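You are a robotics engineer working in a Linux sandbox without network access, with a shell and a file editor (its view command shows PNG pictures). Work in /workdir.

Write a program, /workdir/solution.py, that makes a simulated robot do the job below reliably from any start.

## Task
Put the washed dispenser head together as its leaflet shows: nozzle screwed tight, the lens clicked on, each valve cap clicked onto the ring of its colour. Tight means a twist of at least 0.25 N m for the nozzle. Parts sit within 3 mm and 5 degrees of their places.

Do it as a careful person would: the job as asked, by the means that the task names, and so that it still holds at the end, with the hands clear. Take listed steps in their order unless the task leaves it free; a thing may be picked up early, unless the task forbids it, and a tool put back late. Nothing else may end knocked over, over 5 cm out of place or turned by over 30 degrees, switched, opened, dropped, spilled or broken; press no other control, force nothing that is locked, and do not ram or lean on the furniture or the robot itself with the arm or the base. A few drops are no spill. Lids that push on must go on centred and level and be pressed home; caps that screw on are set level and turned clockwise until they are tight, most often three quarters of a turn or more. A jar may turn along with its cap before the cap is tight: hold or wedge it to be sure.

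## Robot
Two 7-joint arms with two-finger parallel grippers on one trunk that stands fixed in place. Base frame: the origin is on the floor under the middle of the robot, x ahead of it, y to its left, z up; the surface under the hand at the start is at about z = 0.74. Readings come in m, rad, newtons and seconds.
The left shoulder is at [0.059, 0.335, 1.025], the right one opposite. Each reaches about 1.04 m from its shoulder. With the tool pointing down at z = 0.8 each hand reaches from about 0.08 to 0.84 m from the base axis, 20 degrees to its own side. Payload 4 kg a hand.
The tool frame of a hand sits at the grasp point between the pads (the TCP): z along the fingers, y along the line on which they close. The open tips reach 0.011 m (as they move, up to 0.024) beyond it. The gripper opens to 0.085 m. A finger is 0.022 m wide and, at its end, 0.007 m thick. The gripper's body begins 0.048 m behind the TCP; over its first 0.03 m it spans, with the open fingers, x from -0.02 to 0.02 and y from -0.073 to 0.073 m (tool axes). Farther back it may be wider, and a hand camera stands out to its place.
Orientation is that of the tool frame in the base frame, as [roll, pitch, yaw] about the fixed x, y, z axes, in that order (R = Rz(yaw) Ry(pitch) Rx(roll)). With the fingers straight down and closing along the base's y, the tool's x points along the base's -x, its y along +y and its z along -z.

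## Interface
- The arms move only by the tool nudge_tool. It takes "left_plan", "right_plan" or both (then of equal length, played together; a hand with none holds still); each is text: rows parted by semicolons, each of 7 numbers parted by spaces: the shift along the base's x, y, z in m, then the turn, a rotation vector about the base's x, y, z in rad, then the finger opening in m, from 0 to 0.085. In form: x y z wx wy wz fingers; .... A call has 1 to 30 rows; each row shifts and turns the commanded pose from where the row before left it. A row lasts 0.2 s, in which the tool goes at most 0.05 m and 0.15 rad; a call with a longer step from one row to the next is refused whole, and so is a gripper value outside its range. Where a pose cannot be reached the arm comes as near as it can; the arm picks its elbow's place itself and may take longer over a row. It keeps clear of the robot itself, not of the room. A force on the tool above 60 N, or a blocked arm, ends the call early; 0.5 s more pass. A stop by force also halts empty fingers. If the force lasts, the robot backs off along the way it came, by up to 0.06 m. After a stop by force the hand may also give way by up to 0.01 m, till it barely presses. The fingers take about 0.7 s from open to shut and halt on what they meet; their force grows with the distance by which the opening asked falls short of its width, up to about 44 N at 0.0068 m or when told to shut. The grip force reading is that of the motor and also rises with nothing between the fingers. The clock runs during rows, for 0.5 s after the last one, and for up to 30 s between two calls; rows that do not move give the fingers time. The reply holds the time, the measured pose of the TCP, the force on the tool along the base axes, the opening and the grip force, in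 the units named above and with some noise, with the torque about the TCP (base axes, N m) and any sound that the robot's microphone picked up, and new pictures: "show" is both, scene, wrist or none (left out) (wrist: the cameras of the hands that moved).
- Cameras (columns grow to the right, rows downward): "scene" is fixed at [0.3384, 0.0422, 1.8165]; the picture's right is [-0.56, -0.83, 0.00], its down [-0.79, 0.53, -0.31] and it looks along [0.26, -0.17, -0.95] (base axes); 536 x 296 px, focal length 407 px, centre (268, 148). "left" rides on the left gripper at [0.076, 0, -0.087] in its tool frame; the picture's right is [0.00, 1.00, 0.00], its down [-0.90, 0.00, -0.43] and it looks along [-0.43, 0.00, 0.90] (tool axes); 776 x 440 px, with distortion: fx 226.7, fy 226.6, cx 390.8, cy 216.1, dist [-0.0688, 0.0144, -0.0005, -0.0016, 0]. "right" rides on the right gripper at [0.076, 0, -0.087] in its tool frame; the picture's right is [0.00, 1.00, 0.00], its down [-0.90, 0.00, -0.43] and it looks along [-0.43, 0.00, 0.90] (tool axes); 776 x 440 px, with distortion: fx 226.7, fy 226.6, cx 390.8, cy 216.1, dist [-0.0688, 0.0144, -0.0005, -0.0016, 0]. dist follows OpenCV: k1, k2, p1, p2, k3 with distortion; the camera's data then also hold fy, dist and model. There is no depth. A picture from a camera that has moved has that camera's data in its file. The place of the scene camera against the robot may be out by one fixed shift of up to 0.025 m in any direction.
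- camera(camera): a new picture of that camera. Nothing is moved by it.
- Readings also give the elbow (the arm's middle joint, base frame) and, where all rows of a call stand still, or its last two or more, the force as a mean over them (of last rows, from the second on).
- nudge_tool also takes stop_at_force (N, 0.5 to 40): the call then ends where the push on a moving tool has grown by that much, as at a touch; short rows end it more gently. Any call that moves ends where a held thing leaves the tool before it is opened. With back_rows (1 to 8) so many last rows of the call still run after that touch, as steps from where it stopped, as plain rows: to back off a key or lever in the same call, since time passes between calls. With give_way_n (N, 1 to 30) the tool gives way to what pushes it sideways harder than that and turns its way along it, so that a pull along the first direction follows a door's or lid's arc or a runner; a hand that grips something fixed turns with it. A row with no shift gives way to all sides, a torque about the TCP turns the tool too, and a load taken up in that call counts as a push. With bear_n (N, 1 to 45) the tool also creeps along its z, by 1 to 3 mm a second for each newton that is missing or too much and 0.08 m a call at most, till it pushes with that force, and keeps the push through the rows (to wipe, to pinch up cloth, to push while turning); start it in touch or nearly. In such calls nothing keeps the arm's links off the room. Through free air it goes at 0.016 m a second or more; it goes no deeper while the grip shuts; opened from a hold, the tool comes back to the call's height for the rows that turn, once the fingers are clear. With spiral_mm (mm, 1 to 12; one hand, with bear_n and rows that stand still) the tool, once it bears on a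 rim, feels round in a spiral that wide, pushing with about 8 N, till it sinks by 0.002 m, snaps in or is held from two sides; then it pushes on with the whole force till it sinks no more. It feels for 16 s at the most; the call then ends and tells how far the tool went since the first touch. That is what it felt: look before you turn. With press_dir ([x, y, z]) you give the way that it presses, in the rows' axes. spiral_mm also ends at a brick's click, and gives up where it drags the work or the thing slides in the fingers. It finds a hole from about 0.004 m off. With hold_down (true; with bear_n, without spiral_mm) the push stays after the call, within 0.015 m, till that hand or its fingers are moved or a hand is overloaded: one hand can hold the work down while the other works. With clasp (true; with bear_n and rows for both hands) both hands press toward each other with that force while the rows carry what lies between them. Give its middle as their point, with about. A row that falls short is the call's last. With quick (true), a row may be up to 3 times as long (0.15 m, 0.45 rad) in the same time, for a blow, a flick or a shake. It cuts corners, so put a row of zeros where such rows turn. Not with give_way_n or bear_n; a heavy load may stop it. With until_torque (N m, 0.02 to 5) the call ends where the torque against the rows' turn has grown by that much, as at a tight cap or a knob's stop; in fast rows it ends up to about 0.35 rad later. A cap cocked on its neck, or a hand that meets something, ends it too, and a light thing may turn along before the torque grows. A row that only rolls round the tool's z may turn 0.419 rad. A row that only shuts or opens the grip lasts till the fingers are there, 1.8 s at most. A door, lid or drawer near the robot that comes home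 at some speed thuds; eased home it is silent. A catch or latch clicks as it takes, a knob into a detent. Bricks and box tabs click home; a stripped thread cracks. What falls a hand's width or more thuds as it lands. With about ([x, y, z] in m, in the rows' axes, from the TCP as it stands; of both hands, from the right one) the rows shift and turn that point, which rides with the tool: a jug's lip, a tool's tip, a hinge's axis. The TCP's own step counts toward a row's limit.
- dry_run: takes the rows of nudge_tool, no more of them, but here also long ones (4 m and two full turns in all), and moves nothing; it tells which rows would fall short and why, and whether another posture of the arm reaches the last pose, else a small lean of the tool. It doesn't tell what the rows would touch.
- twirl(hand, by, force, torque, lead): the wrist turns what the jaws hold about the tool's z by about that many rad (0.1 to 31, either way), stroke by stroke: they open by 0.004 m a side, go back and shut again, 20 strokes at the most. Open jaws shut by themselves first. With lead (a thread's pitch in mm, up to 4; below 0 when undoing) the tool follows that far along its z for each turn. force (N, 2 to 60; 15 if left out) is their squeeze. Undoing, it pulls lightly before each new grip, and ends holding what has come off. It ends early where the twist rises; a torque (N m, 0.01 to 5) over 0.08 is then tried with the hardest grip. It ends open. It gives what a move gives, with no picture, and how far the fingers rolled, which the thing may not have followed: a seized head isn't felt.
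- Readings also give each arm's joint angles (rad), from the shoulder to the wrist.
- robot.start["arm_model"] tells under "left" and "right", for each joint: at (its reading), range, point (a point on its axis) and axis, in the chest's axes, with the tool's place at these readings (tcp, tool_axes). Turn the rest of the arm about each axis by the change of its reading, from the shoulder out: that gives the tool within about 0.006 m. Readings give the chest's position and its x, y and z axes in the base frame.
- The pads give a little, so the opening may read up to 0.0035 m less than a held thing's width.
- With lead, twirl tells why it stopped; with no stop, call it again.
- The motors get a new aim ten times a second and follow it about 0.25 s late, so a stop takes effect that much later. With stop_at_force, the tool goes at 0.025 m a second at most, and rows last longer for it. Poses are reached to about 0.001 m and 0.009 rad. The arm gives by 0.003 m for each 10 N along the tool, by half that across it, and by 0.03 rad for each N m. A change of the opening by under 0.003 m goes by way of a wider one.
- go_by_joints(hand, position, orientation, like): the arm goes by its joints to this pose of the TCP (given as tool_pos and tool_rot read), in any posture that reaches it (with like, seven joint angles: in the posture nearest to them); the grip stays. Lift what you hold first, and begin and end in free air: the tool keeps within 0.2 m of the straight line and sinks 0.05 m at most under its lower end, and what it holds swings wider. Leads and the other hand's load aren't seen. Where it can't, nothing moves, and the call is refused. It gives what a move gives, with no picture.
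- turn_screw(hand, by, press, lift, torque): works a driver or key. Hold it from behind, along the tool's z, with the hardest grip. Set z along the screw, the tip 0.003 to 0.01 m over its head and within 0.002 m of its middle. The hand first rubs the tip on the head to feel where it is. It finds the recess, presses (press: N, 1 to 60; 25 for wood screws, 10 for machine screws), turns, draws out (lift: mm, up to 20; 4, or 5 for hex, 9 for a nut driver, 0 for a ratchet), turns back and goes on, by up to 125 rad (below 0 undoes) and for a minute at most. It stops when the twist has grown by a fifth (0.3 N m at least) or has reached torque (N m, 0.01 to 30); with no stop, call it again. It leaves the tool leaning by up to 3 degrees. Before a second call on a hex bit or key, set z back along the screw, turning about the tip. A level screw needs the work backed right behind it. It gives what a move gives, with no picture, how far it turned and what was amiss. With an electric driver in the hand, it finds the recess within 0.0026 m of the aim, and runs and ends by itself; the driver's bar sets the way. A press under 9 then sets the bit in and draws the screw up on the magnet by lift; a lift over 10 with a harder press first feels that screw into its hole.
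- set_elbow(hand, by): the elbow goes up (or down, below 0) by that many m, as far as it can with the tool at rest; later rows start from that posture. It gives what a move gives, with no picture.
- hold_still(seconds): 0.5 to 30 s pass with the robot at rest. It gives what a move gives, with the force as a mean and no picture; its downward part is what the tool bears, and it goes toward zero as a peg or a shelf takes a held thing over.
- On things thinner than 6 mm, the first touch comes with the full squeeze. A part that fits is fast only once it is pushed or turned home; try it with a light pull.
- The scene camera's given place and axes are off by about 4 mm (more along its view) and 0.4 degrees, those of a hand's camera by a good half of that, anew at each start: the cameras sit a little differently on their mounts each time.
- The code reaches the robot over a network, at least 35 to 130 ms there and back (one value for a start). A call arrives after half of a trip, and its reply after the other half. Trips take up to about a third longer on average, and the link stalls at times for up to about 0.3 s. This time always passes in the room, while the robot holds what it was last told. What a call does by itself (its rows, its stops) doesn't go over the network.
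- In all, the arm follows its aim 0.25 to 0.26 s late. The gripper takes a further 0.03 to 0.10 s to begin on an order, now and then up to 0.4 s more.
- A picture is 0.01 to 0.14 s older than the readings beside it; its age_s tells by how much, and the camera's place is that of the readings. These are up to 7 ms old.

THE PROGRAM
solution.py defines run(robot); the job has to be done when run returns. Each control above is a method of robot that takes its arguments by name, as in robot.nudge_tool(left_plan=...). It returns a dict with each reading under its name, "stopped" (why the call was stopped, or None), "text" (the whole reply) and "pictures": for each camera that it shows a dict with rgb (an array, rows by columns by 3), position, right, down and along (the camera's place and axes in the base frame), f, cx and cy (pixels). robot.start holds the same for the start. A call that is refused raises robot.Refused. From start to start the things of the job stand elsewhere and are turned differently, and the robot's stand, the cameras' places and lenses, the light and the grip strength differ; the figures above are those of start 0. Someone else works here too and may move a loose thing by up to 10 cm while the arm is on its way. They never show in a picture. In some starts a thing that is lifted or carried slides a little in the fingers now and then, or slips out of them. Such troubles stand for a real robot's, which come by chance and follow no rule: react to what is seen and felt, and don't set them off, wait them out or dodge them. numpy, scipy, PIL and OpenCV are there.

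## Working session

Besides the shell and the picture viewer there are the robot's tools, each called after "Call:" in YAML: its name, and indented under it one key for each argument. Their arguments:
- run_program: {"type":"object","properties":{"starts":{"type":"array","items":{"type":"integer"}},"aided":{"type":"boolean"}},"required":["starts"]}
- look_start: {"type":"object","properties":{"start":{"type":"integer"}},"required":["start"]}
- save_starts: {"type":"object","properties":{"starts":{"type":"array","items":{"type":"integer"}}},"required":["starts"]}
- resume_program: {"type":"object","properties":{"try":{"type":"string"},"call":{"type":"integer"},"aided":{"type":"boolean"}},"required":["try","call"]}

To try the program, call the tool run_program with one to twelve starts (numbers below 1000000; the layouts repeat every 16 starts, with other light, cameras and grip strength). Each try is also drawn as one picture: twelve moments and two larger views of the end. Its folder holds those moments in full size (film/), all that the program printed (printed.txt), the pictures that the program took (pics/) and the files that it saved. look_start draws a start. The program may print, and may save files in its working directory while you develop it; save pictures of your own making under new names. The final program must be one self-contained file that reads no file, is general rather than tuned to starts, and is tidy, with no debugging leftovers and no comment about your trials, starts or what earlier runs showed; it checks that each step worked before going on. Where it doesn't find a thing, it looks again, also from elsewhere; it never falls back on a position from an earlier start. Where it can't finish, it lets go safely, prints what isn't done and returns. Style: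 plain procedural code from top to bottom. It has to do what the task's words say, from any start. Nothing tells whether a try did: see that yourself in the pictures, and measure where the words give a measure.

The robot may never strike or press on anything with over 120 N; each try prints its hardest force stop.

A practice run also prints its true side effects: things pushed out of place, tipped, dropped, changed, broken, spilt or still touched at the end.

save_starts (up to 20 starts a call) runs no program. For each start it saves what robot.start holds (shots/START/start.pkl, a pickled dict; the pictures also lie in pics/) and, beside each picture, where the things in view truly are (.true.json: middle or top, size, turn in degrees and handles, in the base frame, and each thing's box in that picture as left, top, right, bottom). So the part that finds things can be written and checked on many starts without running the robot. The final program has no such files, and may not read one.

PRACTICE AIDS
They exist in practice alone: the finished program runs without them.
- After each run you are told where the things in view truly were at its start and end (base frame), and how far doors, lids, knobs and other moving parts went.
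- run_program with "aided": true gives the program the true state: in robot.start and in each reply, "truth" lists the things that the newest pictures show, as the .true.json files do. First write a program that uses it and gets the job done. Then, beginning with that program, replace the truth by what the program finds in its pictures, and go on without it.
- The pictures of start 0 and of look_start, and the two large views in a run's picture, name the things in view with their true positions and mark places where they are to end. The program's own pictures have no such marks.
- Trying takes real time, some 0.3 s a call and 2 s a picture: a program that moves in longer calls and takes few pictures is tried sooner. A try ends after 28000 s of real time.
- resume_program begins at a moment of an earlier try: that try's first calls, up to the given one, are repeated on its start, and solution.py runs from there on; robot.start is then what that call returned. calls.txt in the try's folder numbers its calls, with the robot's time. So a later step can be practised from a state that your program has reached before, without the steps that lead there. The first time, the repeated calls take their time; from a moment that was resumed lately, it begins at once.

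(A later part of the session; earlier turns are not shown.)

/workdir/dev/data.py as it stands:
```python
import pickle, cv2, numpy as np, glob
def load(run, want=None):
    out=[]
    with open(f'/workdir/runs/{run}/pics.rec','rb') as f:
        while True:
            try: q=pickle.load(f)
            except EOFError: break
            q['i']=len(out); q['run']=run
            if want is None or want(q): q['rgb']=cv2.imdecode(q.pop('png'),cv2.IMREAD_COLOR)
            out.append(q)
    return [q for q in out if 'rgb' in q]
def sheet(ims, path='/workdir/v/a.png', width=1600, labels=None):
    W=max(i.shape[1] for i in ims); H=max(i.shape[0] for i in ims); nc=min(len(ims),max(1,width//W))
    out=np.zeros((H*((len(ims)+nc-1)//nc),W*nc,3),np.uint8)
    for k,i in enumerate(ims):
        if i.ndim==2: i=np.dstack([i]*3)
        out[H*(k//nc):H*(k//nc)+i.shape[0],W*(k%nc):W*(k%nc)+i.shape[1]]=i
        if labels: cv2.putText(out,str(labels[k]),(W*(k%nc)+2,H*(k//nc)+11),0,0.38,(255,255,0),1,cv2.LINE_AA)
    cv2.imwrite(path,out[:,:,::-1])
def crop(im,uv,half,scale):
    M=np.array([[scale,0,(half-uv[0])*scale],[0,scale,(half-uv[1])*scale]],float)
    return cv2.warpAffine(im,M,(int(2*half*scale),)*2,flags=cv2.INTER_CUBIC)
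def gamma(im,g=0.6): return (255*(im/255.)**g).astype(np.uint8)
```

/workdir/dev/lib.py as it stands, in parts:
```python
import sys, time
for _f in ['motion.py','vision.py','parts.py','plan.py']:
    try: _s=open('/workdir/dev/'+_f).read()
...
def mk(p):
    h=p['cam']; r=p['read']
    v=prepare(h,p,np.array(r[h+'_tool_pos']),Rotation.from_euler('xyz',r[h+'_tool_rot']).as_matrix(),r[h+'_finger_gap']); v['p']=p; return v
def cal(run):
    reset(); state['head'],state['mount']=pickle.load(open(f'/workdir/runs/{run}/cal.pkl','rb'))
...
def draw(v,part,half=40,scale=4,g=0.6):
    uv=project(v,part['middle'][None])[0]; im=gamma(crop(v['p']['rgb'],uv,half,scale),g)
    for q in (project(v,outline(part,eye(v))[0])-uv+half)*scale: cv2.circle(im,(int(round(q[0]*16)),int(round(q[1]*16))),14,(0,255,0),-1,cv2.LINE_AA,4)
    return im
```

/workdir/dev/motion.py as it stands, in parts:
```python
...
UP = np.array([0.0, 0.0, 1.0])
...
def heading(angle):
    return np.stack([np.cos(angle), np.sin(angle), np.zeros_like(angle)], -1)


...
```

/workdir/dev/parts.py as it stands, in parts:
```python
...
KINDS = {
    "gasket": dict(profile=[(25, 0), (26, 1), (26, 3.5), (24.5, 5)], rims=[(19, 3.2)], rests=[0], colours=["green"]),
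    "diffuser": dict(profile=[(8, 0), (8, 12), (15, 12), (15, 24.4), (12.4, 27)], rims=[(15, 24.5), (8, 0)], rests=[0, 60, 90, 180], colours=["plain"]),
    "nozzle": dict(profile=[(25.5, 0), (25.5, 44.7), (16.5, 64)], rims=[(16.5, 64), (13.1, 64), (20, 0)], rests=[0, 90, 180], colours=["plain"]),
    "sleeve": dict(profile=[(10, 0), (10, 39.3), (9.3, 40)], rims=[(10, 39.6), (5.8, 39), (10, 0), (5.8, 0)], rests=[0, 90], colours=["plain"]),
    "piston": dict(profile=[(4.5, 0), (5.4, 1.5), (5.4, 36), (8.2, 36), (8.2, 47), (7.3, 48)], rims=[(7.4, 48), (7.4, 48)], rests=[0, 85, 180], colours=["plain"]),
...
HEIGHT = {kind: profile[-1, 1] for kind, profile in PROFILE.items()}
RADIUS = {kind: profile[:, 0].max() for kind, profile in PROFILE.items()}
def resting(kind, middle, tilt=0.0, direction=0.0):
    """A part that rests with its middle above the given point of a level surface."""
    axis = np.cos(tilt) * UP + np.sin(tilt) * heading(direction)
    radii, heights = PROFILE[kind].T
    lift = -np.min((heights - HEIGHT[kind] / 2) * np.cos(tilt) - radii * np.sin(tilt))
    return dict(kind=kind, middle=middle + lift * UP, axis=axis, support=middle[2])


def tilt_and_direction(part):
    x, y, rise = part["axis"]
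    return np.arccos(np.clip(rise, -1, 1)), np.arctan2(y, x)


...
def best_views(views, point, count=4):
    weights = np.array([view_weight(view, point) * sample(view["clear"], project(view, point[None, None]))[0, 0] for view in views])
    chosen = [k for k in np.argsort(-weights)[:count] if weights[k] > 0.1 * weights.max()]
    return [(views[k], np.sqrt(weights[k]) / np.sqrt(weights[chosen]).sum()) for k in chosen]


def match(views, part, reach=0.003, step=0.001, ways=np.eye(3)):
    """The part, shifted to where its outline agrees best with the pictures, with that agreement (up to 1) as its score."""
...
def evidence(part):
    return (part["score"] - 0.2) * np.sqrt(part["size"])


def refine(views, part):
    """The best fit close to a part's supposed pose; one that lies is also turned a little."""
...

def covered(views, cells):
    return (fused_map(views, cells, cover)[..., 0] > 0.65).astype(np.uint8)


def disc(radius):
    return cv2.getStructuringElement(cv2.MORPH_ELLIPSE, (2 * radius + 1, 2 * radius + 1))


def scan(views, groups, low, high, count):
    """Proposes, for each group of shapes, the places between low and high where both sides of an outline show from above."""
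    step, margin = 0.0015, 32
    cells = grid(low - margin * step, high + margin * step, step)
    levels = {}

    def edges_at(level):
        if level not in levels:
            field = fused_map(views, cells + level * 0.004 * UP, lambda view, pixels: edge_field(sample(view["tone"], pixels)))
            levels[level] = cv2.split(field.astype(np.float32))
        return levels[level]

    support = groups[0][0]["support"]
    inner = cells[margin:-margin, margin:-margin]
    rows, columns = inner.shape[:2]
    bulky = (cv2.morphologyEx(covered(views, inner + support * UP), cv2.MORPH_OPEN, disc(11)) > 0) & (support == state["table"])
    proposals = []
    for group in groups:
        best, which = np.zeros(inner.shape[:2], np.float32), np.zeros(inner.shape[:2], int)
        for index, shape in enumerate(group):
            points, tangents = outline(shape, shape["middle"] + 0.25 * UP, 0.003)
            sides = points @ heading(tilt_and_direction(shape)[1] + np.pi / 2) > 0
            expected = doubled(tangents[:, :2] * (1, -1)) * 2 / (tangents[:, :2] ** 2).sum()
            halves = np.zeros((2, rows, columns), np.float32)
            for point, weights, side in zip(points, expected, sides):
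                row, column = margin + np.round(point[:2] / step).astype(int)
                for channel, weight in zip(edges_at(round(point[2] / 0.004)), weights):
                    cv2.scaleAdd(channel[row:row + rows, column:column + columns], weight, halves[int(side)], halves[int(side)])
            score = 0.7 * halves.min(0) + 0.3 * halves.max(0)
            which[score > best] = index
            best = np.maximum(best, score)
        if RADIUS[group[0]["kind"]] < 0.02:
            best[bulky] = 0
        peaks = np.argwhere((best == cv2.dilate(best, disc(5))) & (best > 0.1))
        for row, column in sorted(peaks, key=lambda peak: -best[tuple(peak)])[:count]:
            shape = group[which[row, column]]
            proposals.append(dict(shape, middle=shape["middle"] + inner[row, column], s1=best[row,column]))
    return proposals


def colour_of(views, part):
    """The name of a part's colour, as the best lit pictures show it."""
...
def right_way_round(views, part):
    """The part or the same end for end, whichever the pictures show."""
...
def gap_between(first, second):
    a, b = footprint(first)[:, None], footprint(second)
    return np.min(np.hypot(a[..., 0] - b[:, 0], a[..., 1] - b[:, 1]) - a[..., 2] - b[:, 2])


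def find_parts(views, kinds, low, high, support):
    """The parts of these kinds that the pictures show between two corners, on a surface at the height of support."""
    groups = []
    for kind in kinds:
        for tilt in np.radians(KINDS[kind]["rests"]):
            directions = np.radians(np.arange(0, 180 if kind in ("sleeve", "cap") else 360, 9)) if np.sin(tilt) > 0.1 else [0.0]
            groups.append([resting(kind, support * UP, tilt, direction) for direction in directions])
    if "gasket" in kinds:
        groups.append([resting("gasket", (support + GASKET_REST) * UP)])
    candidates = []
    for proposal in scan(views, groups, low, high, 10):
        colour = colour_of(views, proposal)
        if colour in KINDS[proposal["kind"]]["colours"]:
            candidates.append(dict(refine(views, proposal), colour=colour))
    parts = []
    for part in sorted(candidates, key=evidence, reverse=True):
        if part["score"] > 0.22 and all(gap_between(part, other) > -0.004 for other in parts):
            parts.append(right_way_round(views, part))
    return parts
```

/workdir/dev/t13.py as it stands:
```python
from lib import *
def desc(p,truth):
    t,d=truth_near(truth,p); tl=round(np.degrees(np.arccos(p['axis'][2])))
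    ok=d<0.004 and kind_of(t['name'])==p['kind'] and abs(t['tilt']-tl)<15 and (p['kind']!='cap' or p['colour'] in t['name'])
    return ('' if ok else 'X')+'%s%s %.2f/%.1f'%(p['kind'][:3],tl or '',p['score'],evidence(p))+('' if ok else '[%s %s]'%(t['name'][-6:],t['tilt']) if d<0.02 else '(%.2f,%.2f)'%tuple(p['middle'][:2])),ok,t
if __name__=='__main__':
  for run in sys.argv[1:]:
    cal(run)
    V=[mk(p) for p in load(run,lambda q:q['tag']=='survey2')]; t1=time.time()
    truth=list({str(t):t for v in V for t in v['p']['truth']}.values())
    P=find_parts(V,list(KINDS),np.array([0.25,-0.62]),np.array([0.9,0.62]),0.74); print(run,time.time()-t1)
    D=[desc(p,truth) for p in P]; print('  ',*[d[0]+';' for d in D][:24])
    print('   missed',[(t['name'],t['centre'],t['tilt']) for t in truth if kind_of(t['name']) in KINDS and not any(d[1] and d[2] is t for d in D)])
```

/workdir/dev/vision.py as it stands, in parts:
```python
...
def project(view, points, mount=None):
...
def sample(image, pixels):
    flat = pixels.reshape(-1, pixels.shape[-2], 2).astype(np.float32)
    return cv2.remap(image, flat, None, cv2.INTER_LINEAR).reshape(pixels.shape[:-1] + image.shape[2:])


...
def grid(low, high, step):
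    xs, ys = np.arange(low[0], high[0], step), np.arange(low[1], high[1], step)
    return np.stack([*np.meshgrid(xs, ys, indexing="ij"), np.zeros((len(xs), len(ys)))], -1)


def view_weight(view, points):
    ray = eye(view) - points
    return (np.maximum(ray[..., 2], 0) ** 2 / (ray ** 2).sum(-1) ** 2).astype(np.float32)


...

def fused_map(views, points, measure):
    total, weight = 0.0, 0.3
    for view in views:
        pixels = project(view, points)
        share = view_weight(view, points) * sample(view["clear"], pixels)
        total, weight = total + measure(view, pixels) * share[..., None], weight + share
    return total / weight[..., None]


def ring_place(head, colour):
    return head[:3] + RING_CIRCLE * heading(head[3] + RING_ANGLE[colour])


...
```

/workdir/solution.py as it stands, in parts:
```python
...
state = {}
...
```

View /workdir/v/a.png

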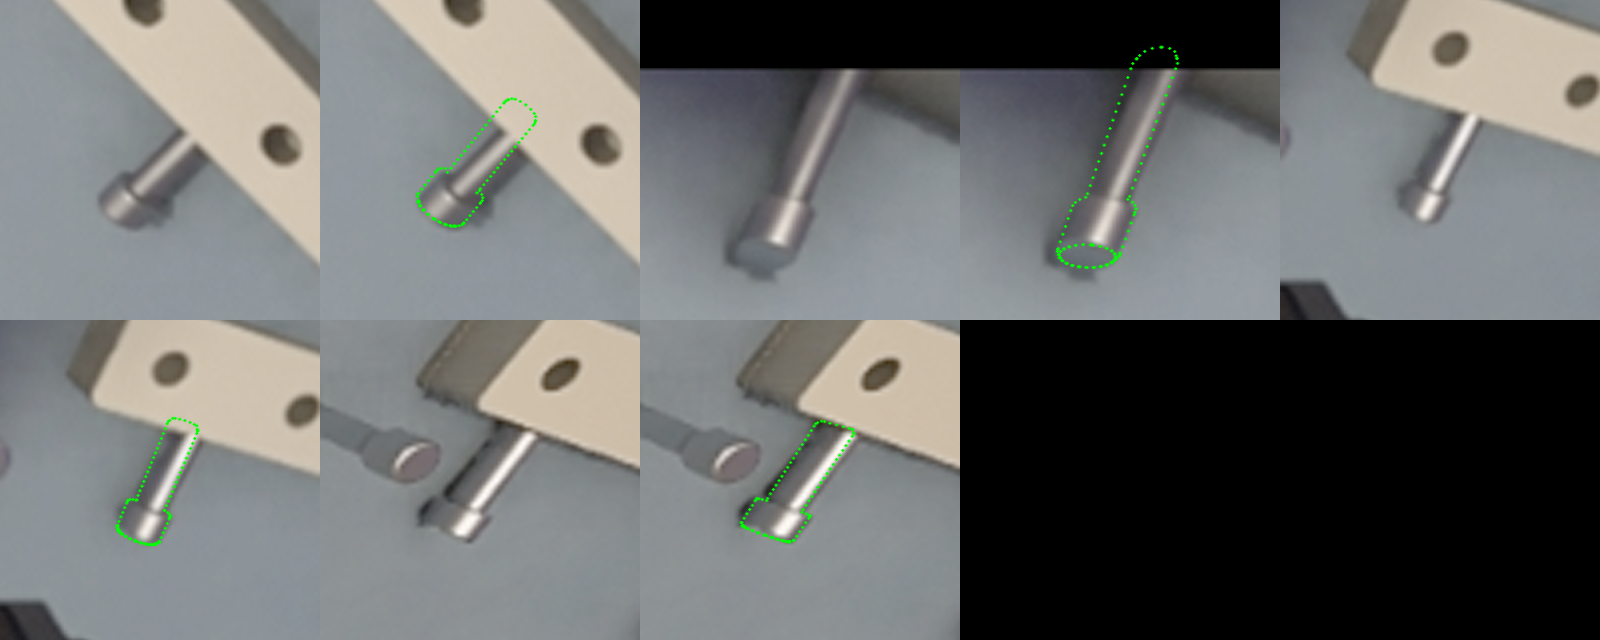

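```bash
cd /workdir/dev
python - <<'E'
s=open('parts.py').read()
s=s.replace('''def covered(views, cells):
    return (fused_map(views, cells, cover)[..., 0] > 0.65).astype(np.uint8)
''','''def covered(views, cells, share=0.65):
    return (fused_map(views, cells, cover)[..., 0] > share).astype(np.uint8)
''')
s=s.replace('''    proposals = []
    for group in groups:
''','''    empty = cv2.dilate(covered(views, inner + (support + 0.009) * UP, 0.5), disc(2)) == 0
    proposals = []
    for group in groups:
''')
s=s.replace('''            best[bulky] = 0
''','''            best[bulky | empty & (len(group) > 1)] = 0
''')
open('parts.py','w').write(s)
E
export OMP_NUM_THREADS=1; (python t13.py 009_start0 009_start1 > /tmp/o1 2>&1 &  python t13.py 009_start2 009_start11 > /tmp/o2 2>&1; wait); cat /tmp/o1 /tmp/o2
cat > t24.py <<'E'
from lib import *
run='009_start0'; cal(run)
V=[mk(p) for p in load(run,lambda q:q['tag']=='survey2')]
c=np.array([0.385,-0.477,0.74])
b=refine(V,resting('cap',c)); print(b,colour_of(V,b))
G=[[resting('cap',0.74*UP)]]
for p in scan(V,G,np.array([0.25,-0.62]),np.array([0.9,0.62]),25): print(p['middle'],'%.2f'%p['s1'],end=';')
ims=[]
for v,w in best_views(V,b['middle']): ims+=[gamma(crop(v['p']['rgb'],project(v,b['middle'][None])[0],40,4)),draw(v,b)]
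sheet(ims)
E
python t24.py
```

```text
009_start0 34.0406014919281
   noz 0.63/5.7; cap 0.71/5.3; gas 0.77/5.2; cap180 0.68/5.0; cap 0.65/4.6; dif 0.57/3.7; sle 0.50/2.9; sle 0.49/2.7; len90 0.68/2.7; sle 0.49/2.7; pis 0.49/2.7; pis 0.48/2.6; sle 0.46/2.4; pis 0.44/2.3; pis85 0.40/1.9; Xpis85 0.33/1.2(0.81,0.10); Xnoz 0.27/0.9(0.54,-0.11); Xnoz90 0.28/1.0(0.75,0.47); Xnoz 0.26/0.7(0.62,-0.03); Xsle90 0.27/0.7(0.47,-0.15); Xnoz90 0.26/0.6(0.41,0.50); Xpis85 0.26/0.6(0.80,-0.18); Xnoz180 0.24/0.5(0.54,-0.03); Xnoz90 0.24/0.5(0.86,0.51);
   missed [('yellow valve cap', [0.385, -0.477, 0.756], 0)]
009_start1 31.79129433631897
   noz 0.65/5.9; gas 0.78/5.4; cap 0.65/5.3; dif 0.72/5.2; cap 0.70/5.0; cap 0.70/4.8; sle 0.68/4.5; sle 0.63/4.2; sle 0.63/4.1; sle 0.62/4.0; pis 0.63/3.9; cap90 0.58/3.9; len 0.72/3.2; pis85 0.49/2.8; pis 0.49/2.7; pis85 0.37/1.5; Xnoz 0.32/1.5(0.62,-0.01); Xnoz90 0.32/1.4(0.69,-0.59); Xnoz90 0.30/1.2(0.63,0.37); Xnoz 0.29/1.0(0.54,-0.01); Xnoz 0.27/0.9(0.62,0.07); Xnoz90 0.27/0.8(0.62,0.22); Xpis85 0.26/0.5(0.79,0.17); Xpis85 0.26/0.5(0.80,-0.09);
   missed []
009_start2 34.0516939163208
   noz 0.67/6.0; cap 0.74/5.7; cap 0.73/5.6; gas 0.76/5.1; cap 0.69/5.1; dif 0.62/4.3; sle 0.58/3.6; sle 0.57/3.6; pis 0.59/3.5; cap90 0.58/3.4; sle 0.56/3.2; pis 0.54/3.1; len 0.70/3.0; pis 0.51/2.9; pis85 0.51/2.8; sle90 0.48/2.8; Xnoz90 0.31/1.4(0.29,0.49); Xpis85 0.36/1.4(0.75,-0.59); Xnoz 0.28/1.0(0.62,0.02); Xnoz180 0.27/0.8(0.54,0.01); Xpis85 0.28/0.8(0.49,-0.08); Xnoz 0.25/0.6(0.54,-0.06); Xpis85 0.23/0.3(0.76,-0.12); Xnoz180 0.22/0.2(0.78,-0.04);
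   missed []
009_start11 31.597387075424194
   noz 0.65/5.7; cap 0.73/5.6; cap 0.69/5.2; cap 0.69/5.1; cap 0.70/5.1; gas 0.74/5.0; dif 0.64/4.4; sle 0.61/3.9; sle 0.61/3.9; len90 0.68/3.0; pis 0.50/2.9; sle90 0.49/2.9; sle90 0.46/2.6; pis 0.46/2.5; pis85 0.44/2.3; Xsle90 0.33/1.3(0.47,0.11); Xnoz 0.30/1.1(0.54,0.12); Xnoz90 0.29/1.1(0.78,-0.11); Xnoz 0.28/0.9(0.54,0.04); Xdif 0.27/0.7(0.62,0.12); Xpis85 0.26/0.6(0.47,0.56); Xpis85 0.26/0.6(0.45,-0.15); Xsle90 0.26/0.6(0.50,0.08); Xpis85 0.26/0.5(0.37,0.24);
   missed [('valve piston', [0.549, 0.31, 0.747], 85)]
{'kind': 'cap', 'middle': array([ 0.38, -0.48,  0.76]), 'axis': array([0., 0., 1.]), 'support': np.float64(0.74), 'score': np.float64(0.7411621085288079), 'size': np.float64(106.02710046751479)} yellow
[ 0.58 -0.46  0.76] 0.71;[ 0.58 -0.51  0.76] 0.61;[ 0.65 -0.4   0.76] 0.52;[ 0.63 -0.18  0.76] 0.51;[0.51 0.1  0.76] 0.22;[ 0.81 -0.2   0.76] 0.21;[0.72 0.16 0.76] 0.19;[ 0.52 -0.17  0.76] 0.19;[ 0.49 -0.17  0.76] 0.19;[ 0.81 -0.18  0.76] 0.19;[0.48 0.21 0.76] 0.18;[ 0.62 -0.02  0.76] 0.18;[ 0.46 -0.13  0.76] 0.17;[0.59 0.04 0.76] 0.17;[ 0.44 -0.09  0.76] 0.17;[0.78 0.09 0.76] 0.16;[ 0.62 -0.03  0.76] 0.16;[0.57 0.11 0.76] 0.16;[ 0.47 -0.09  0.76] 0.16;[0.42 0.19 0.76] 0.15;[ 0.56 -0.17  0.76] 0.15;[0.8  0.05 0.76] 0.15;[0.43 0.16 0.76] 0.15;[ 0.71 -0.26  0.76] 0.15;[ 0.7  -0.28  0.76] 0.15;
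```

```bash
cd /workdir/dev
sed -i 's/if RADIUS\[group\[0\]\["kind"\]\] < 0.02:/if RADIUS[group[0]["kind"]] < 0.012:/' parts.py
cat > t24.py <<'E'
from lib import *
run='009_start11'; cal(run)
V=[mk(p) for p in load(run,lambda q:q['tag']=='survey2')]
G=[[resting('piston',0.74*UP,np.radians(85),d) for d in np.radians(np.arange(0,360,9))]]
S=scan(V,G,np.array([0.25,-0.62]),np.array([0.9,0.62]),25)
for p in S: print(p['middle'],'%.2f %.2f'%(p['s1'],refine(V,p)['score']),end=';')
cells=grid((0.25,-0.62),(0.9,0.62),0.0015)
c=fused_map(V,cells+0.749*UP,cover)[...,0]
im=np.dstack([c]*3); 
for p in S:
    r,cc=((p['middle'][:2]-(0.25,-0.62))/0.0015).astype(int); im[r-1:r+2,cc-1:cc+2]=(1,0,0)
sheet([cv2.resize((im[::-1,::-1]*255).astype(np.uint8),None,fx=1.8,fy=1.8)])
E
OMP_NUM_THREADS=1 python t24.py
```

```text
[0.72 0.3  0.75] 0.39 0.36;[0.38 0.24 0.75] 0.37 0.26;[0.38 0.25 0.75] 0.37 0.24;[0.34 0.27 0.75] 0.32 0.35;[0.35 0.27 0.75] 0.32 0.27;[0.41 0.11 0.75] 0.32 0.44;[0.49 0.14 0.75] 0.32 0.23;[ 0.45 -0.15  0.75] 0.31 0.26;[0.47 0.56 0.75] 0.31 0.26;[ 0.77 -0.49  0.75] 0.29 0.25;[0.5  0.08 0.75] 0.29 0.19;[ 0.51 -0.1   0.75] 0.29 0.22;[0.5  0.07 0.75] 0.29 0.22;[0.51 0.07 0.75] 0.28 0.25;[0.55 0.31 0.75] 0.28 0.23;[0.46 0.11 0.75] 0.28 0.25;[0.48 0.14 0.75] 0.27 0.25;[ 0.8  -0.6   0.75] 0.27 0.24;[0.45 0.11 0.75] 0.26 0.20;[ 0.82 -0.58  0.75] 0.26 0.17;[ 0.75 -0.19  0.75] 0.26 0.19;[0.76 0.56 0.75] 0.26 0.22;[0.35 0.25 0.75] 0.26 0.18;[0.49 0.01 0.75] 0.25 0.16;[0.44 0.14 0.75] 0.25 0.19;
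```

View /workdir/v/a.png

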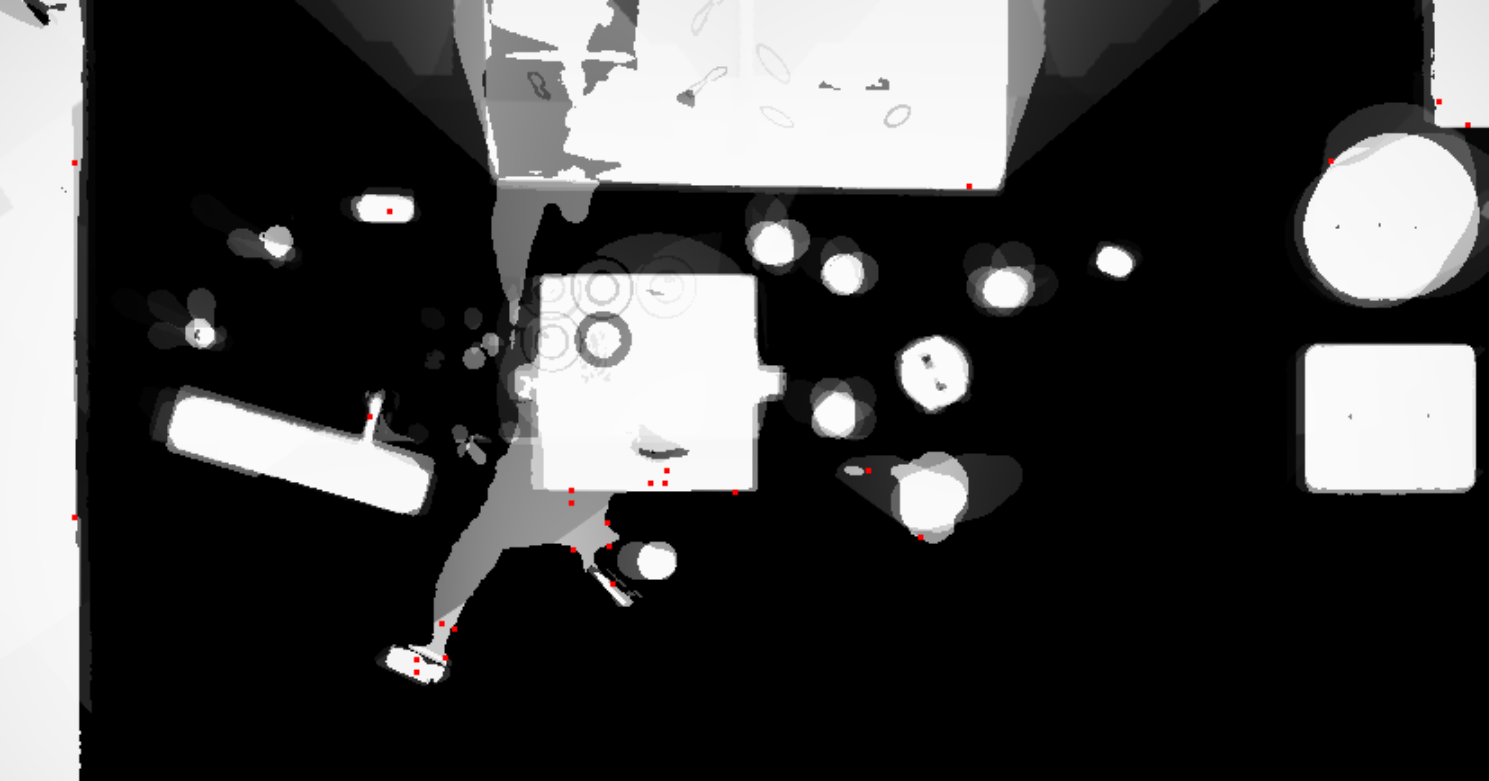

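```bash
cd /workdir/dev
python - <<'E'
s=open('parts.py').read()
s=s.replace('''def covered(views, cells, share=0.65):
    return (fused_map(views, cells, cover)[..., 0] > share).astype(np.uint8)
''','''def covered(views, cells):
    return (fused_map(views, cells, cover)[..., 0] > 0.65).astype(np.uint8)


def contrast(views, part):
    """How much more the table is covered along the axis of a lying part than to either side of it."""
    tilt, direction = tilt_and_direction(part)
    if np.sin(tilt) < 0.1 or part["support"] > state["table"]:
        return 0.5
    flank = RADIUS[part["kind"]] + 0.005
    line = part["middle"] + np.outer(np.linspace(-0.35, 0.35, 8) * HEIGHT[part["kind"]], part["axis"])
    lines = line + np.outer((-flank, flank, -0.002, 0, 0.002), heading(direction + np.pi / 2))[:, None]
    shares = fused_map(views, lines, cover)[..., 0].mean(1)
    return shares[2:].max() - 0.7 * shares[:2].max() - 0.3 * shares[:2].min()
''')
s=s.replace('''    empty = cv2.dilate(covered(views, inner + (support + 0.009) * UP, 0.5), disc(2)) == 0
''','')
s=s.replace('best[bulky | empty & (len(group) > 1)] = 0','best[bulky] = 0')
s=s.replace('''        for row, column in sorted(peaks, key=lambda peak: -best[tuple(peak)])[:count]:
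            shape = group[which[row, column]]
            proposals.append(dict(shape, middle=shape["middle"] + inner[row, column], s1=best[row,column]))
''','''        ranked = []
        for row, column in sorted(peaks, key=lambda peak: -best[tuple(peak)])[:60]:
            shape = group[which[row, column]]
            proposal = dict(shape, middle=shape["middle"] + inner[row, column])
            ranked.append((best[row, column] + 0.3 * contrast(views, proposal), proposal))
        proposals += [proposal for _, proposal in sorted(ranked, key=lambda entry: -entry[0])[:10]]
''')
s=s.replace("def scan(views, groups, low, high, count):","def scan(views, groups, low, high):").replace("scan(views, groups, low, high, 10)","scan(views, groups, low, high)")
s=s.replace('''        if part["score"] > 0.22 and all(gap_between(part, other) > -0.004 for other in parts):
            parts.append(right_way_round(views, part))
''','''        part["trust"] = evidence(part) + 2 * contrast(views, part)
        if part["trust"] > 1.3 and all(gap_between(part, other) > -0.004 for other in parts):
            parts.append(right_way_round(views, part))
''')
open('parts.py','w').write(s)
s=open('t13.py').read()
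s=s.replace("p['score'],evidence(p))","p['score'],p['trust'])").replace("D=[desc(p,truth) for p in P]","D=[desc(p,truth) for p in sorted(P,key=lambda p:-p['trust'])]")
open('t13.py','w').write(s)
E
export OMP_NUM_THREADS=1; (python t13.py 009_start0 009_start1 > /tmp/o1 2>&1 &  python t13.py 009_start2 009_start11 > /tmp/o2 2>&1; wait); cat /tmp/o1 /tmp/o2
```

```text
009_start0 63.86490607261658
   noz 0.63/6.7; cap 0.74/6.6; cap 0.71/6.3; gas 0.77/6.2; cap180 0.68/6.0; cap 0.65/5.6; dif 0.57/4.7; len90 0.68/4.1; sle 0.50/3.9; sle 0.49/3.7; pis85 0.40/3.7; sle 0.49/3.7; pis 0.49/3.7; pis 0.48/3.6; sle 0.46/3.4; pis 0.44/3.3; Xnoz90 0.35/2.3(0.48,0.44); Xnoz90 0.24/1.9(0.63,0.12); Xnoz 0.27/1.9(0.54,-0.11); Xnoz90 0.22/1.8(0.63,0.28); Xnoz 0.26/1.7(0.62,-0.03); Xdif 0.26/1.6(0.83,-0.00); Xnoz180 0.24/1.5(0.54,-0.03); Xpis85 0.33/1.5(0.81,0.10);
   missed []
009_start1 52.7255916595459
   noz 0.65/6.9; gas 0.78/6.4; cap 0.65/6.3; dif 0.72/6.2; cap 0.70/6.0; cap90 0.58/5.9; cap 0.70/5.8; sle 0.68/5.5; sle 0.63/5.2; sle 0.63/5.1; sle 0.62/5.0; pis 0.63/4.9; pis85 0.49/4.8; len 0.72/4.2; pis 0.49/3.7; pis85 0.37/3.5; Xnoz90 0.30/2.7(0.63,0.37); Xnoz 0.32/2.5(0.62,-0.01); Xnoz90 0.27/2.2(0.62,0.22); Xnoz 0.29/2.0(0.54,-0.01); Xnoz 0.27/1.9(0.62,0.07); Xnoz180 0.22/1.3(0.82,-0.12);
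   missed []
009_start2 53.45644545555115
   noz 0.67/7.0; cap 0.74/6.7; cap 0.73/6.6; gas 0.76/6.1; cap 0.69/6.1; dif 0.62/5.3; pis85 0.51/4.7; sle 0.58/4.6; sle 0.57/4.6; pis 0.59/4.5; sle 0.56/4.2; cap90 0.58/4.2; pis 0.54/4.1; len 0.70/4.0; sle90 0.48/3.9; pis 0.51/3.9; Xnoz 0.28/2.0(0.62,0.02); Xnoz180 0.27/1.8(0.54,0.01); Xpis85 0.36/1.7(0.75,-0.59); Xnoz 0.25/1.6(0.54,-0.06); Xnoz90 0.20/1.6(0.62,0.32); Xdif 0.25/1.5(0.62,0.15); Xdif 0.23/1.3(0.62,-0.05);
   missed []
009_start11 53.24798846244812
   noz 0.65/6.7; cap 0.73/6.6; cap 0.69/6.2; cap 0.69/6.1; cap 0.70/6.1; gas 0.74/6.0; dif 0.64/5.4; sle 0.61/4.9; sle 0.61/4.9; len90 0.68/4.7; sle90 0.49/4.7; pis85 0.44/4.0; pis 0.50/3.9; pis 0.46/3.5; sle90 0.46/3.5; Xnoz 0.30/2.1(0.54,0.12); Xnoz 0.28/1.9(0.54,0.04); Xdif 0.25/1.5(0.62,0.03); Xpis85 0.24/1.4(0.38,0.25); Xpis 0.24/1.4(0.89,0.59);
   missed [('valve piston', [0.549, 0.31, 0.747], 85)]
```

```bash
cd /workdir/dev
python - <<'E'
s=open('parts.py').read()
a=s.index('def contrast('); b=s.index('def disc(')
s=s[:a]+'''def contrast(shares, cells, part):
    """How much more of the table is covered along the axis of a lying part than to either side of it."""
    tilt, direction = tilt_and_direction(part)
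    if np.sin(tilt) < 0.1 or part["support"] > state["table"]:
        return 0.5
    flank = RADIUS[part["kind"]] + 0.005
    line = part["middle"] + np.outer(np.linspace(-0.35, 0.35, 8) * HEIGHT[part["kind"]], part["axis"])
    lines = line + np.outer((-flank, flank, -0.002, 0, 0.002), heading(direction + np.pi / 2))[:, None]
    shares = look_up(shares, cells, lines).mean(1)
    return shares[2:].max() - 0.7 * shares[:2].max() - 0.3 * shares[:2].min()


'''+s[b:]
s=s.replace('''def covered(views, cells):
    return (fused_map(views, cells, cover)[..., 0] > 0.65).astype(np.uint8)


''','''def look_up(values, cells, points):
    """The values of a map at the cells nearest to the points."""
    index = np.round((points - cells[0, 0])[..., :2] / (cells[1, 1] - cells[0, 0])[:2]).astype(int)
    return values[np.clip(index[..., 0], 0, values.shape[0] - 1), np.clip(index[..., 1], 0, values.shape[1] - 1)]


''')
s=s.replace('''    bulky = (cv2.morphologyEx(covered(views, inner + support * UP), cv2.MORPH_OPEN, disc(11)) > 0) & (support == state["table"])
''','''    shares = fused_map(views, inner + (support + 0.009) * UP, cover)[..., 0]
    bulky = (cv2.morphologyEx(shares, cv2.MORPH_OPEN, disc(11)) > 0.65) & (support == state["table"])
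''')
s=s.replace('''            ranked.append((best[row, column] + 0.3 * contrast(views, proposal), proposal))
''','''            proposal["contrast"] = contrast(shares, inner, proposal)
            ranked.append((best[row, column] + 0.3 * proposal["contrast"], proposal))
''')
s=s.replace('2 * contrast(views, part)','2 * part["contrast"]')
open('parts.py','w').write(s)
E
cat > t24.py <<'E'
from lib import *
run='009_start11'; cal(run)
V=[mk(p) for p in load(run,lambda q:q['tag']=='survey2')]
G=[[resting('piston',0.74*UP,np.radians(85),d) for d in np.radians(np.arange(0,360,9))]]
S=scan(V,G,np.array([0.25,-0.62]),np.array([0.9,0.62]))
for p in S: print(p['middle'],p['axis'],'%.2f %.2f'%(p['contrast'],refine(V,p)['score']),colour_of(V,p))
import cProfile,pstats
cProfile.run("P=find_parts(V,list(KINDS),np.array([0.25,-0.62]),np.array([0.9,0.62]),0.74)",'/tmp/prof')
pstats.Stats('/tmp/prof').sort_stats('cumtime').print_stats(14)
E
OMP_NUM_THREADS=1 python t24.py
```

```text
[0.41 0.11 0.75] [-0.7  -0.7   0.09] 0.89 0.44 plain
[0.72 0.3  0.75] [0.   1.   0.09] 0.60 0.36 plain
[0.38 0.25 0.75] [-0.95  0.31  0.09] 0.65 0.24 plain
[0.55 0.31 0.75] [-0.95  0.31  0.09] 0.83 0.23 plain
[0.34 0.27 0.75] [0.59 0.81 0.09] 0.41 0.35 plain
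[ 0.51 -0.1   0.75] [0.   1.   0.09] 0.34 0.22 plain
[0.35 0.27 0.75] [-0.45 -0.89  0.09] 0.24 0.27 plain
[0.5  0.08 0.75] [-0.   -1.    0.09] 0.29 0.19 plain
[0.5  0.07 0.75] [-0.   -1.    0.09] 0.29 0.22 plain
[0.51 0.07 0.75] [-0.   -1.    0.09] 0.19 0.25 plain
Mon Dec 21 18:53:28 2026    /tmp/prof

         2382574 function calls in 48.370 seconds

   Ordered by: cumulative time
   List reduced from 212 to 14 due to restriction <14>

   ncalls  tottime  percall  cumtime  percall filename:lineno(function)
        1    0.001    0.001   48.370   48.370 {built-in method builtins.exec}
        1    0.000    0.000   48.369   48.369 <string>:1(<module>)
        1    0.008    0.008   48.369   48.369 parts.py:247(find_parts)
        1    2.289    2.289   36.753   36.753 parts.py:136(scan)
       16    1.033    0.065   21.135    1.321 vision.py:105(fused_map)
    19041    0.249    0.000   20.511    0.001 parts.py:142(edges_at)
     9676   11.021    0.001   13.492    0.001 vision.py:21(project)
    38082   10.754    0.000   10.754    0.000 {scaleAdd}
      115    0.006    0.000   10.667    0.093 parts.py:95(refine)
      428    0.095    0.000   10.622    0.025 parts.py:79(match)
     1275    0.894    0.001    5.371    0.004 vision.py:143(edge_fit)
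      120    0.005    0.000    5.110    0.043 parts.py:144(<lambda>)
     1528    1.492    0.001    4.774    0.003 parts.py:40(outline)
     5216    2.476    0.000    4.633    0.001 vision.py:93(view_weight)
```

```bash
cd /workdir/dev
python - <<'E'
s=open('vision.py').read()
a=s.index('def fused_map('); b=s.index('def ring_place(')
s=s[:a]+'''def fused_map(views, cells, measure):
    """A measure of the pictures at the cells of a grid, as a mean in which near and steep views count most."""
    coarse, size = cv2.resize(cells, None, fx=0.25, fy=0.25), cells.shape[1::-1]
    total, weight = 0.0, 0.3
    for view in views:
        pixels = cv2.resize(project(view, coarse).astype(np.float32), size)
        share = cv2.resize(view_weight(view, coarse), size) * sample(view["clear"], pixels)
        total, weight = total + measure(view, pixels) * share[..., None], weight + share
    return total / weight[..., None]


'''+s[b:]
open('vision.py','w').write(s)
s=open('parts.py').read()
s=s.replace('''            candidates.append(dict(refine(views, proposal), colour=colour))
    parts = []
    for part in sorted(candidates, key=evidence, reverse=True):
        part["trust"] = evidence(part) + 2 * part["contrast"]
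''','''            part = refine(views, proposal)
            candidates.append(dict(part, colour=colour, trust=evidence(part) + 2 * part["contrast"]))
    parts = []
    for part in sorted(candidates, key=lambda part: -part["trust"]):
''')
open('parts.py','w').write(s)
E
export OMP_NUM_THREADS=1; (python t13.py 009_start0 009_start1 > /tmp/o1 2>&1 &  python t13.py 009_start2 009_start11 > /tmp/o2 2>&1; wait); cat /tmp/o1 /tmp/o2
```

```text
009_start0 38.24788308143616
   noz 0.63/6.7; cap 0.74/6.6; cap 0.71/6.3; gas 0.77/6.1; cap180 0.68/6.0; cap 0.65/5.6; dif 0.57/4.7; len90 0.67/4.0; sle 0.50/3.9; sle 0.49/3.7; sle 0.49/3.7; pis 0.49/3.7; pis 0.48/3.6; pis85 0.40/3.5; sle 0.46/3.4; pis 0.44/3.3; Xnoz 0.28/2.0(0.54,-0.11); Xnoz90 0.24/2.0(0.63,0.12); Xnoz90 0.22/2.0(0.63,0.28); Xnoz180 0.27/1.9(0.54,-0.03); Xdif 0.26/1.6(0.83,-0.00); Xdif 0.25/1.5(0.43,0.45); Xpis85 0.29/1.5(0.65,0.01); Xpis 0.23/1.3[piston 0];
   missed []
009_start1 37.15897607803345
   noz 0.65/6.9; gas 0.78/6.4; cap 0.65/6.3; dif 0.73/6.2; cap 0.70/6.0; cap 0.71/5.9; cap90 0.58/5.8; sle 0.68/5.5; sle 0.63/5.2; sle 0.63/5.1; sle 0.62/5.0; pis 0.63/4.9; pis85 0.49/4.8; len 0.72/4.2; pis 0.49/3.7; pis85 0.37/3.5; Xnoz90 0.30/2.8(0.63,0.37); Xnoz 0.32/2.5(0.62,-0.01); Xnoz90 0.27/2.4(0.62,0.22); Xpis 0.24/1.4(0.62,0.07); Xnoz180 0.22/1.3(0.82,-0.12);
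   missed []
009_start2 39.73599314689636
   noz 0.67/7.0; cap 0.74/6.7; cap 0.73/6.6; gas 0.76/6.1; cap 0.69/6.1; dif 0.62/5.2; pis85 0.51/4.8; sle 0.57/4.6; pis 0.59/4.5; sle 0.56/4.3; cap90 0.58/4.3; sle 0.57/4.2; pis 0.54/4.1; len 0.70/4.0; sle90 0.48/3.9; pis 0.51/3.9; Xnoz 0.28/2.0(0.62,0.02); Xnoz180 0.27/1.8(0.54,0.01); Xnoz 0.26/1.7(0.54,-0.06); Xnoz90 0.20/1.6(0.62,0.32); Xnoz90 0.21/1.6(0.63,0.17); Xnoz 0.24/1.5(0.62,-0.06); Xpis85 0.36/1.3(0.75,-0.59);
   missed []
009_start11 32.435763359069824
   noz 0.65/6.7; cap 0.73/6.6; cap 0.69/6.2; cap 0.69/6.1; cap 0.69/6.1; gas 0.74/6.0; dif 0.64/5.4; sle 0.61/4.9; sle 0.61/4.9; sle90 0.49/4.7; len90 0.67/4.6; pis85 0.44/4.2; pis 0.50/3.9; sle90 0.46/3.6; pis 0.46/3.5; Xnoz 0.30/2.1(0.54,0.12); Xnoz 0.28/2.0(0.54,0.04); Xdif 0.27/1.7(0.62,0.12); Xpis85 0.24/1.7(0.38,0.25); Xsle90 0.33/1.4(0.47,0.11);
   missed [('valve piston', [0.549, 0.31, 0.747], 85)]
```

```bash
cd /workdir/dev
cat > t24.py <<'E'
from lib import *
run='009_start11'; cal(run)
V=[mk(p) for p in load(run,lambda q:q['tag']=='survey2')]
G=[[resting('piston',0.74*UP,np.radians(85),d) for d in np.radians(np.arange(0,360,9))]]
S=scan(V,G,np.array([0.25,-0.62]),np.array([0.9,0.62]))
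for p in S[:5]: print(p['middle']*1000,p['axis'],'%.2f %.2f'%(p['contrast'],refine(V,p)['score']),colour_of(V,p))
c=np.array([0.549,0.31,0.74])
print([(d,round(match(V,resting('piston',c,np.radians(85),np.radians(d)),0.0006,0.0003)['score'],2)) for d in range(-30,0,3)])
import cProfile,pstats
cProfile.run("P=find_parts(V,list(KINDS),np.array([0.25,-0.62]),np.array([0.9,0.62]),0.74)",'/tmp/prof')
pstats.Stats('/tmp/prof').sort_stats('tottime').print_stats(8)
print([(p['kind'],p['middle'],p['trust']) for p in P if np.linalg.norm(p['middle']-c)<0.08])
E
OMP_NUM_THREADS=1 python t24.py
```

```text
[413.5  109.   747.34] [-0.7  -0.7   0.09] 0.98 0.44 plain
[380.5  250.   747.34] [-0.95  0.31  0.09] 0.68 0.24 plain
[725.5  295.   747.34] [0.   1.   0.09] 0.41 0.36 plain
[376.   241.   747.34] [-0.89  0.45  0.09] 0.39 0.22 plain
[343.   277.   747.34] [-0.31 -0.95  0.09] 0.49 0.29 plain
[(-30, np.float64(0.18)), (-27, np.float64(0.17)), (-24, np.float64(0.19)), (-21, np.float64(0.22)), (-18, np.float64(0.25)), (-15, np.float64(0.27)), (-12, np.float64(0.25)), (-9, np.float64(0.21)), (-6, np.float64(0.19)), (-3, np.float64(0.18))]
Mon Dec 21 18:56:04 2026    /tmp/prof

         2351130 function calls in 34.786 seconds

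   Ordered by: internal time
   List reduced from 214 to 8 due to restriction <8>

   ncalls  tottime  percall  cumtime  percall filename:lineno(function)
    38082   11.307    0.000   11.307    0.000 {scaleAdd}
     9041    2.857    0.000    2.857    0.000 {remap}
     9562    2.600    0.000    3.888    0.000 vision.py:21(project)
        1    2.348    2.348   25.053   25.053 parts.py:136(scan)
      120    2.220    0.019    4.101    0.034 vision.py:49(edge_field)
     1515    1.283    0.001    4.149    0.003 parts.py:40(outline)
      240    1.210    0.005    1.210    0.005 {Sobel}
       16    1.104    0.069    8.868    0.554 vision.py:105(fused_map)


[]
```

```bash
cd /workdir/dev
python - <<'E'
s=open('vision.py').read()
s=s.replace('''    coarse, size = cv2.resize(cells, None, fx=0.25, fy=0.25), cells.shape[1::-1]
''','''    size = cells.shape[1::-1]
    coarse = cv2.resize(cells, (size[0] // 3, size[1] // 3))
''')
open('vision.py','w').write(s)
E
sed -i 's/S\[:5\]/S/; /cProfile.run/s/.*/P=find_parts(V,["piston"],np.array([0.25,-0.62]),np.array([0.9,0.62]),0.74)/; /pstats.Stats/d' t24.py; OMP_NUM_THREADS=1 python t24.py
```

```text
[413.5  110.5  747.34] [-0.7  -0.7   0.09] 0.89 0.44 plain
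[724.   296.5  747.34] [0.   1.   0.09] 0.60 0.36 plain
[380.5  253.   747.34] [-0.95  0.31  0.09] 0.65 0.24 plain
[553.   313.   747.34] [-0.95  0.31  0.09] 0.83 0.23 plain
[340.   274.   747.34] [0.59 0.81 0.09] 0.41 0.35 plain
[ 508.   -102.5   747.34] [0.   1.   0.09] 0.34 0.22 plain
[350.5  274.   747.34] [-0.45 -0.89  0.09] 0.24 0.27 plain
[497.5   79.   747.34] [-0.   -1.    0.09] 0.29 0.19 plain
[497.5   67.   747.34] [-0.   -1.    0.09] 0.29 0.22 plain
[508.    65.5  747.34] [-0.   -1.    0.09] 0.19 0.25 plain
[(-30, np.float64(0.18)), (-27, np.float64(0.17)), (-24, np.float64(0.19)), (-21, np.float64(0.22)), (-18, np.float64(0.25)), (-15, np.float64(0.27)), (-12, np.float64(0.25)), (-9, np.float64(0.21)), (-6, np.float64(0.19)), (-3, np.float64(0.18))]
[('piston', array([0.55, 0.31, 0.75]), np.float64(1.911089141926648))]
```

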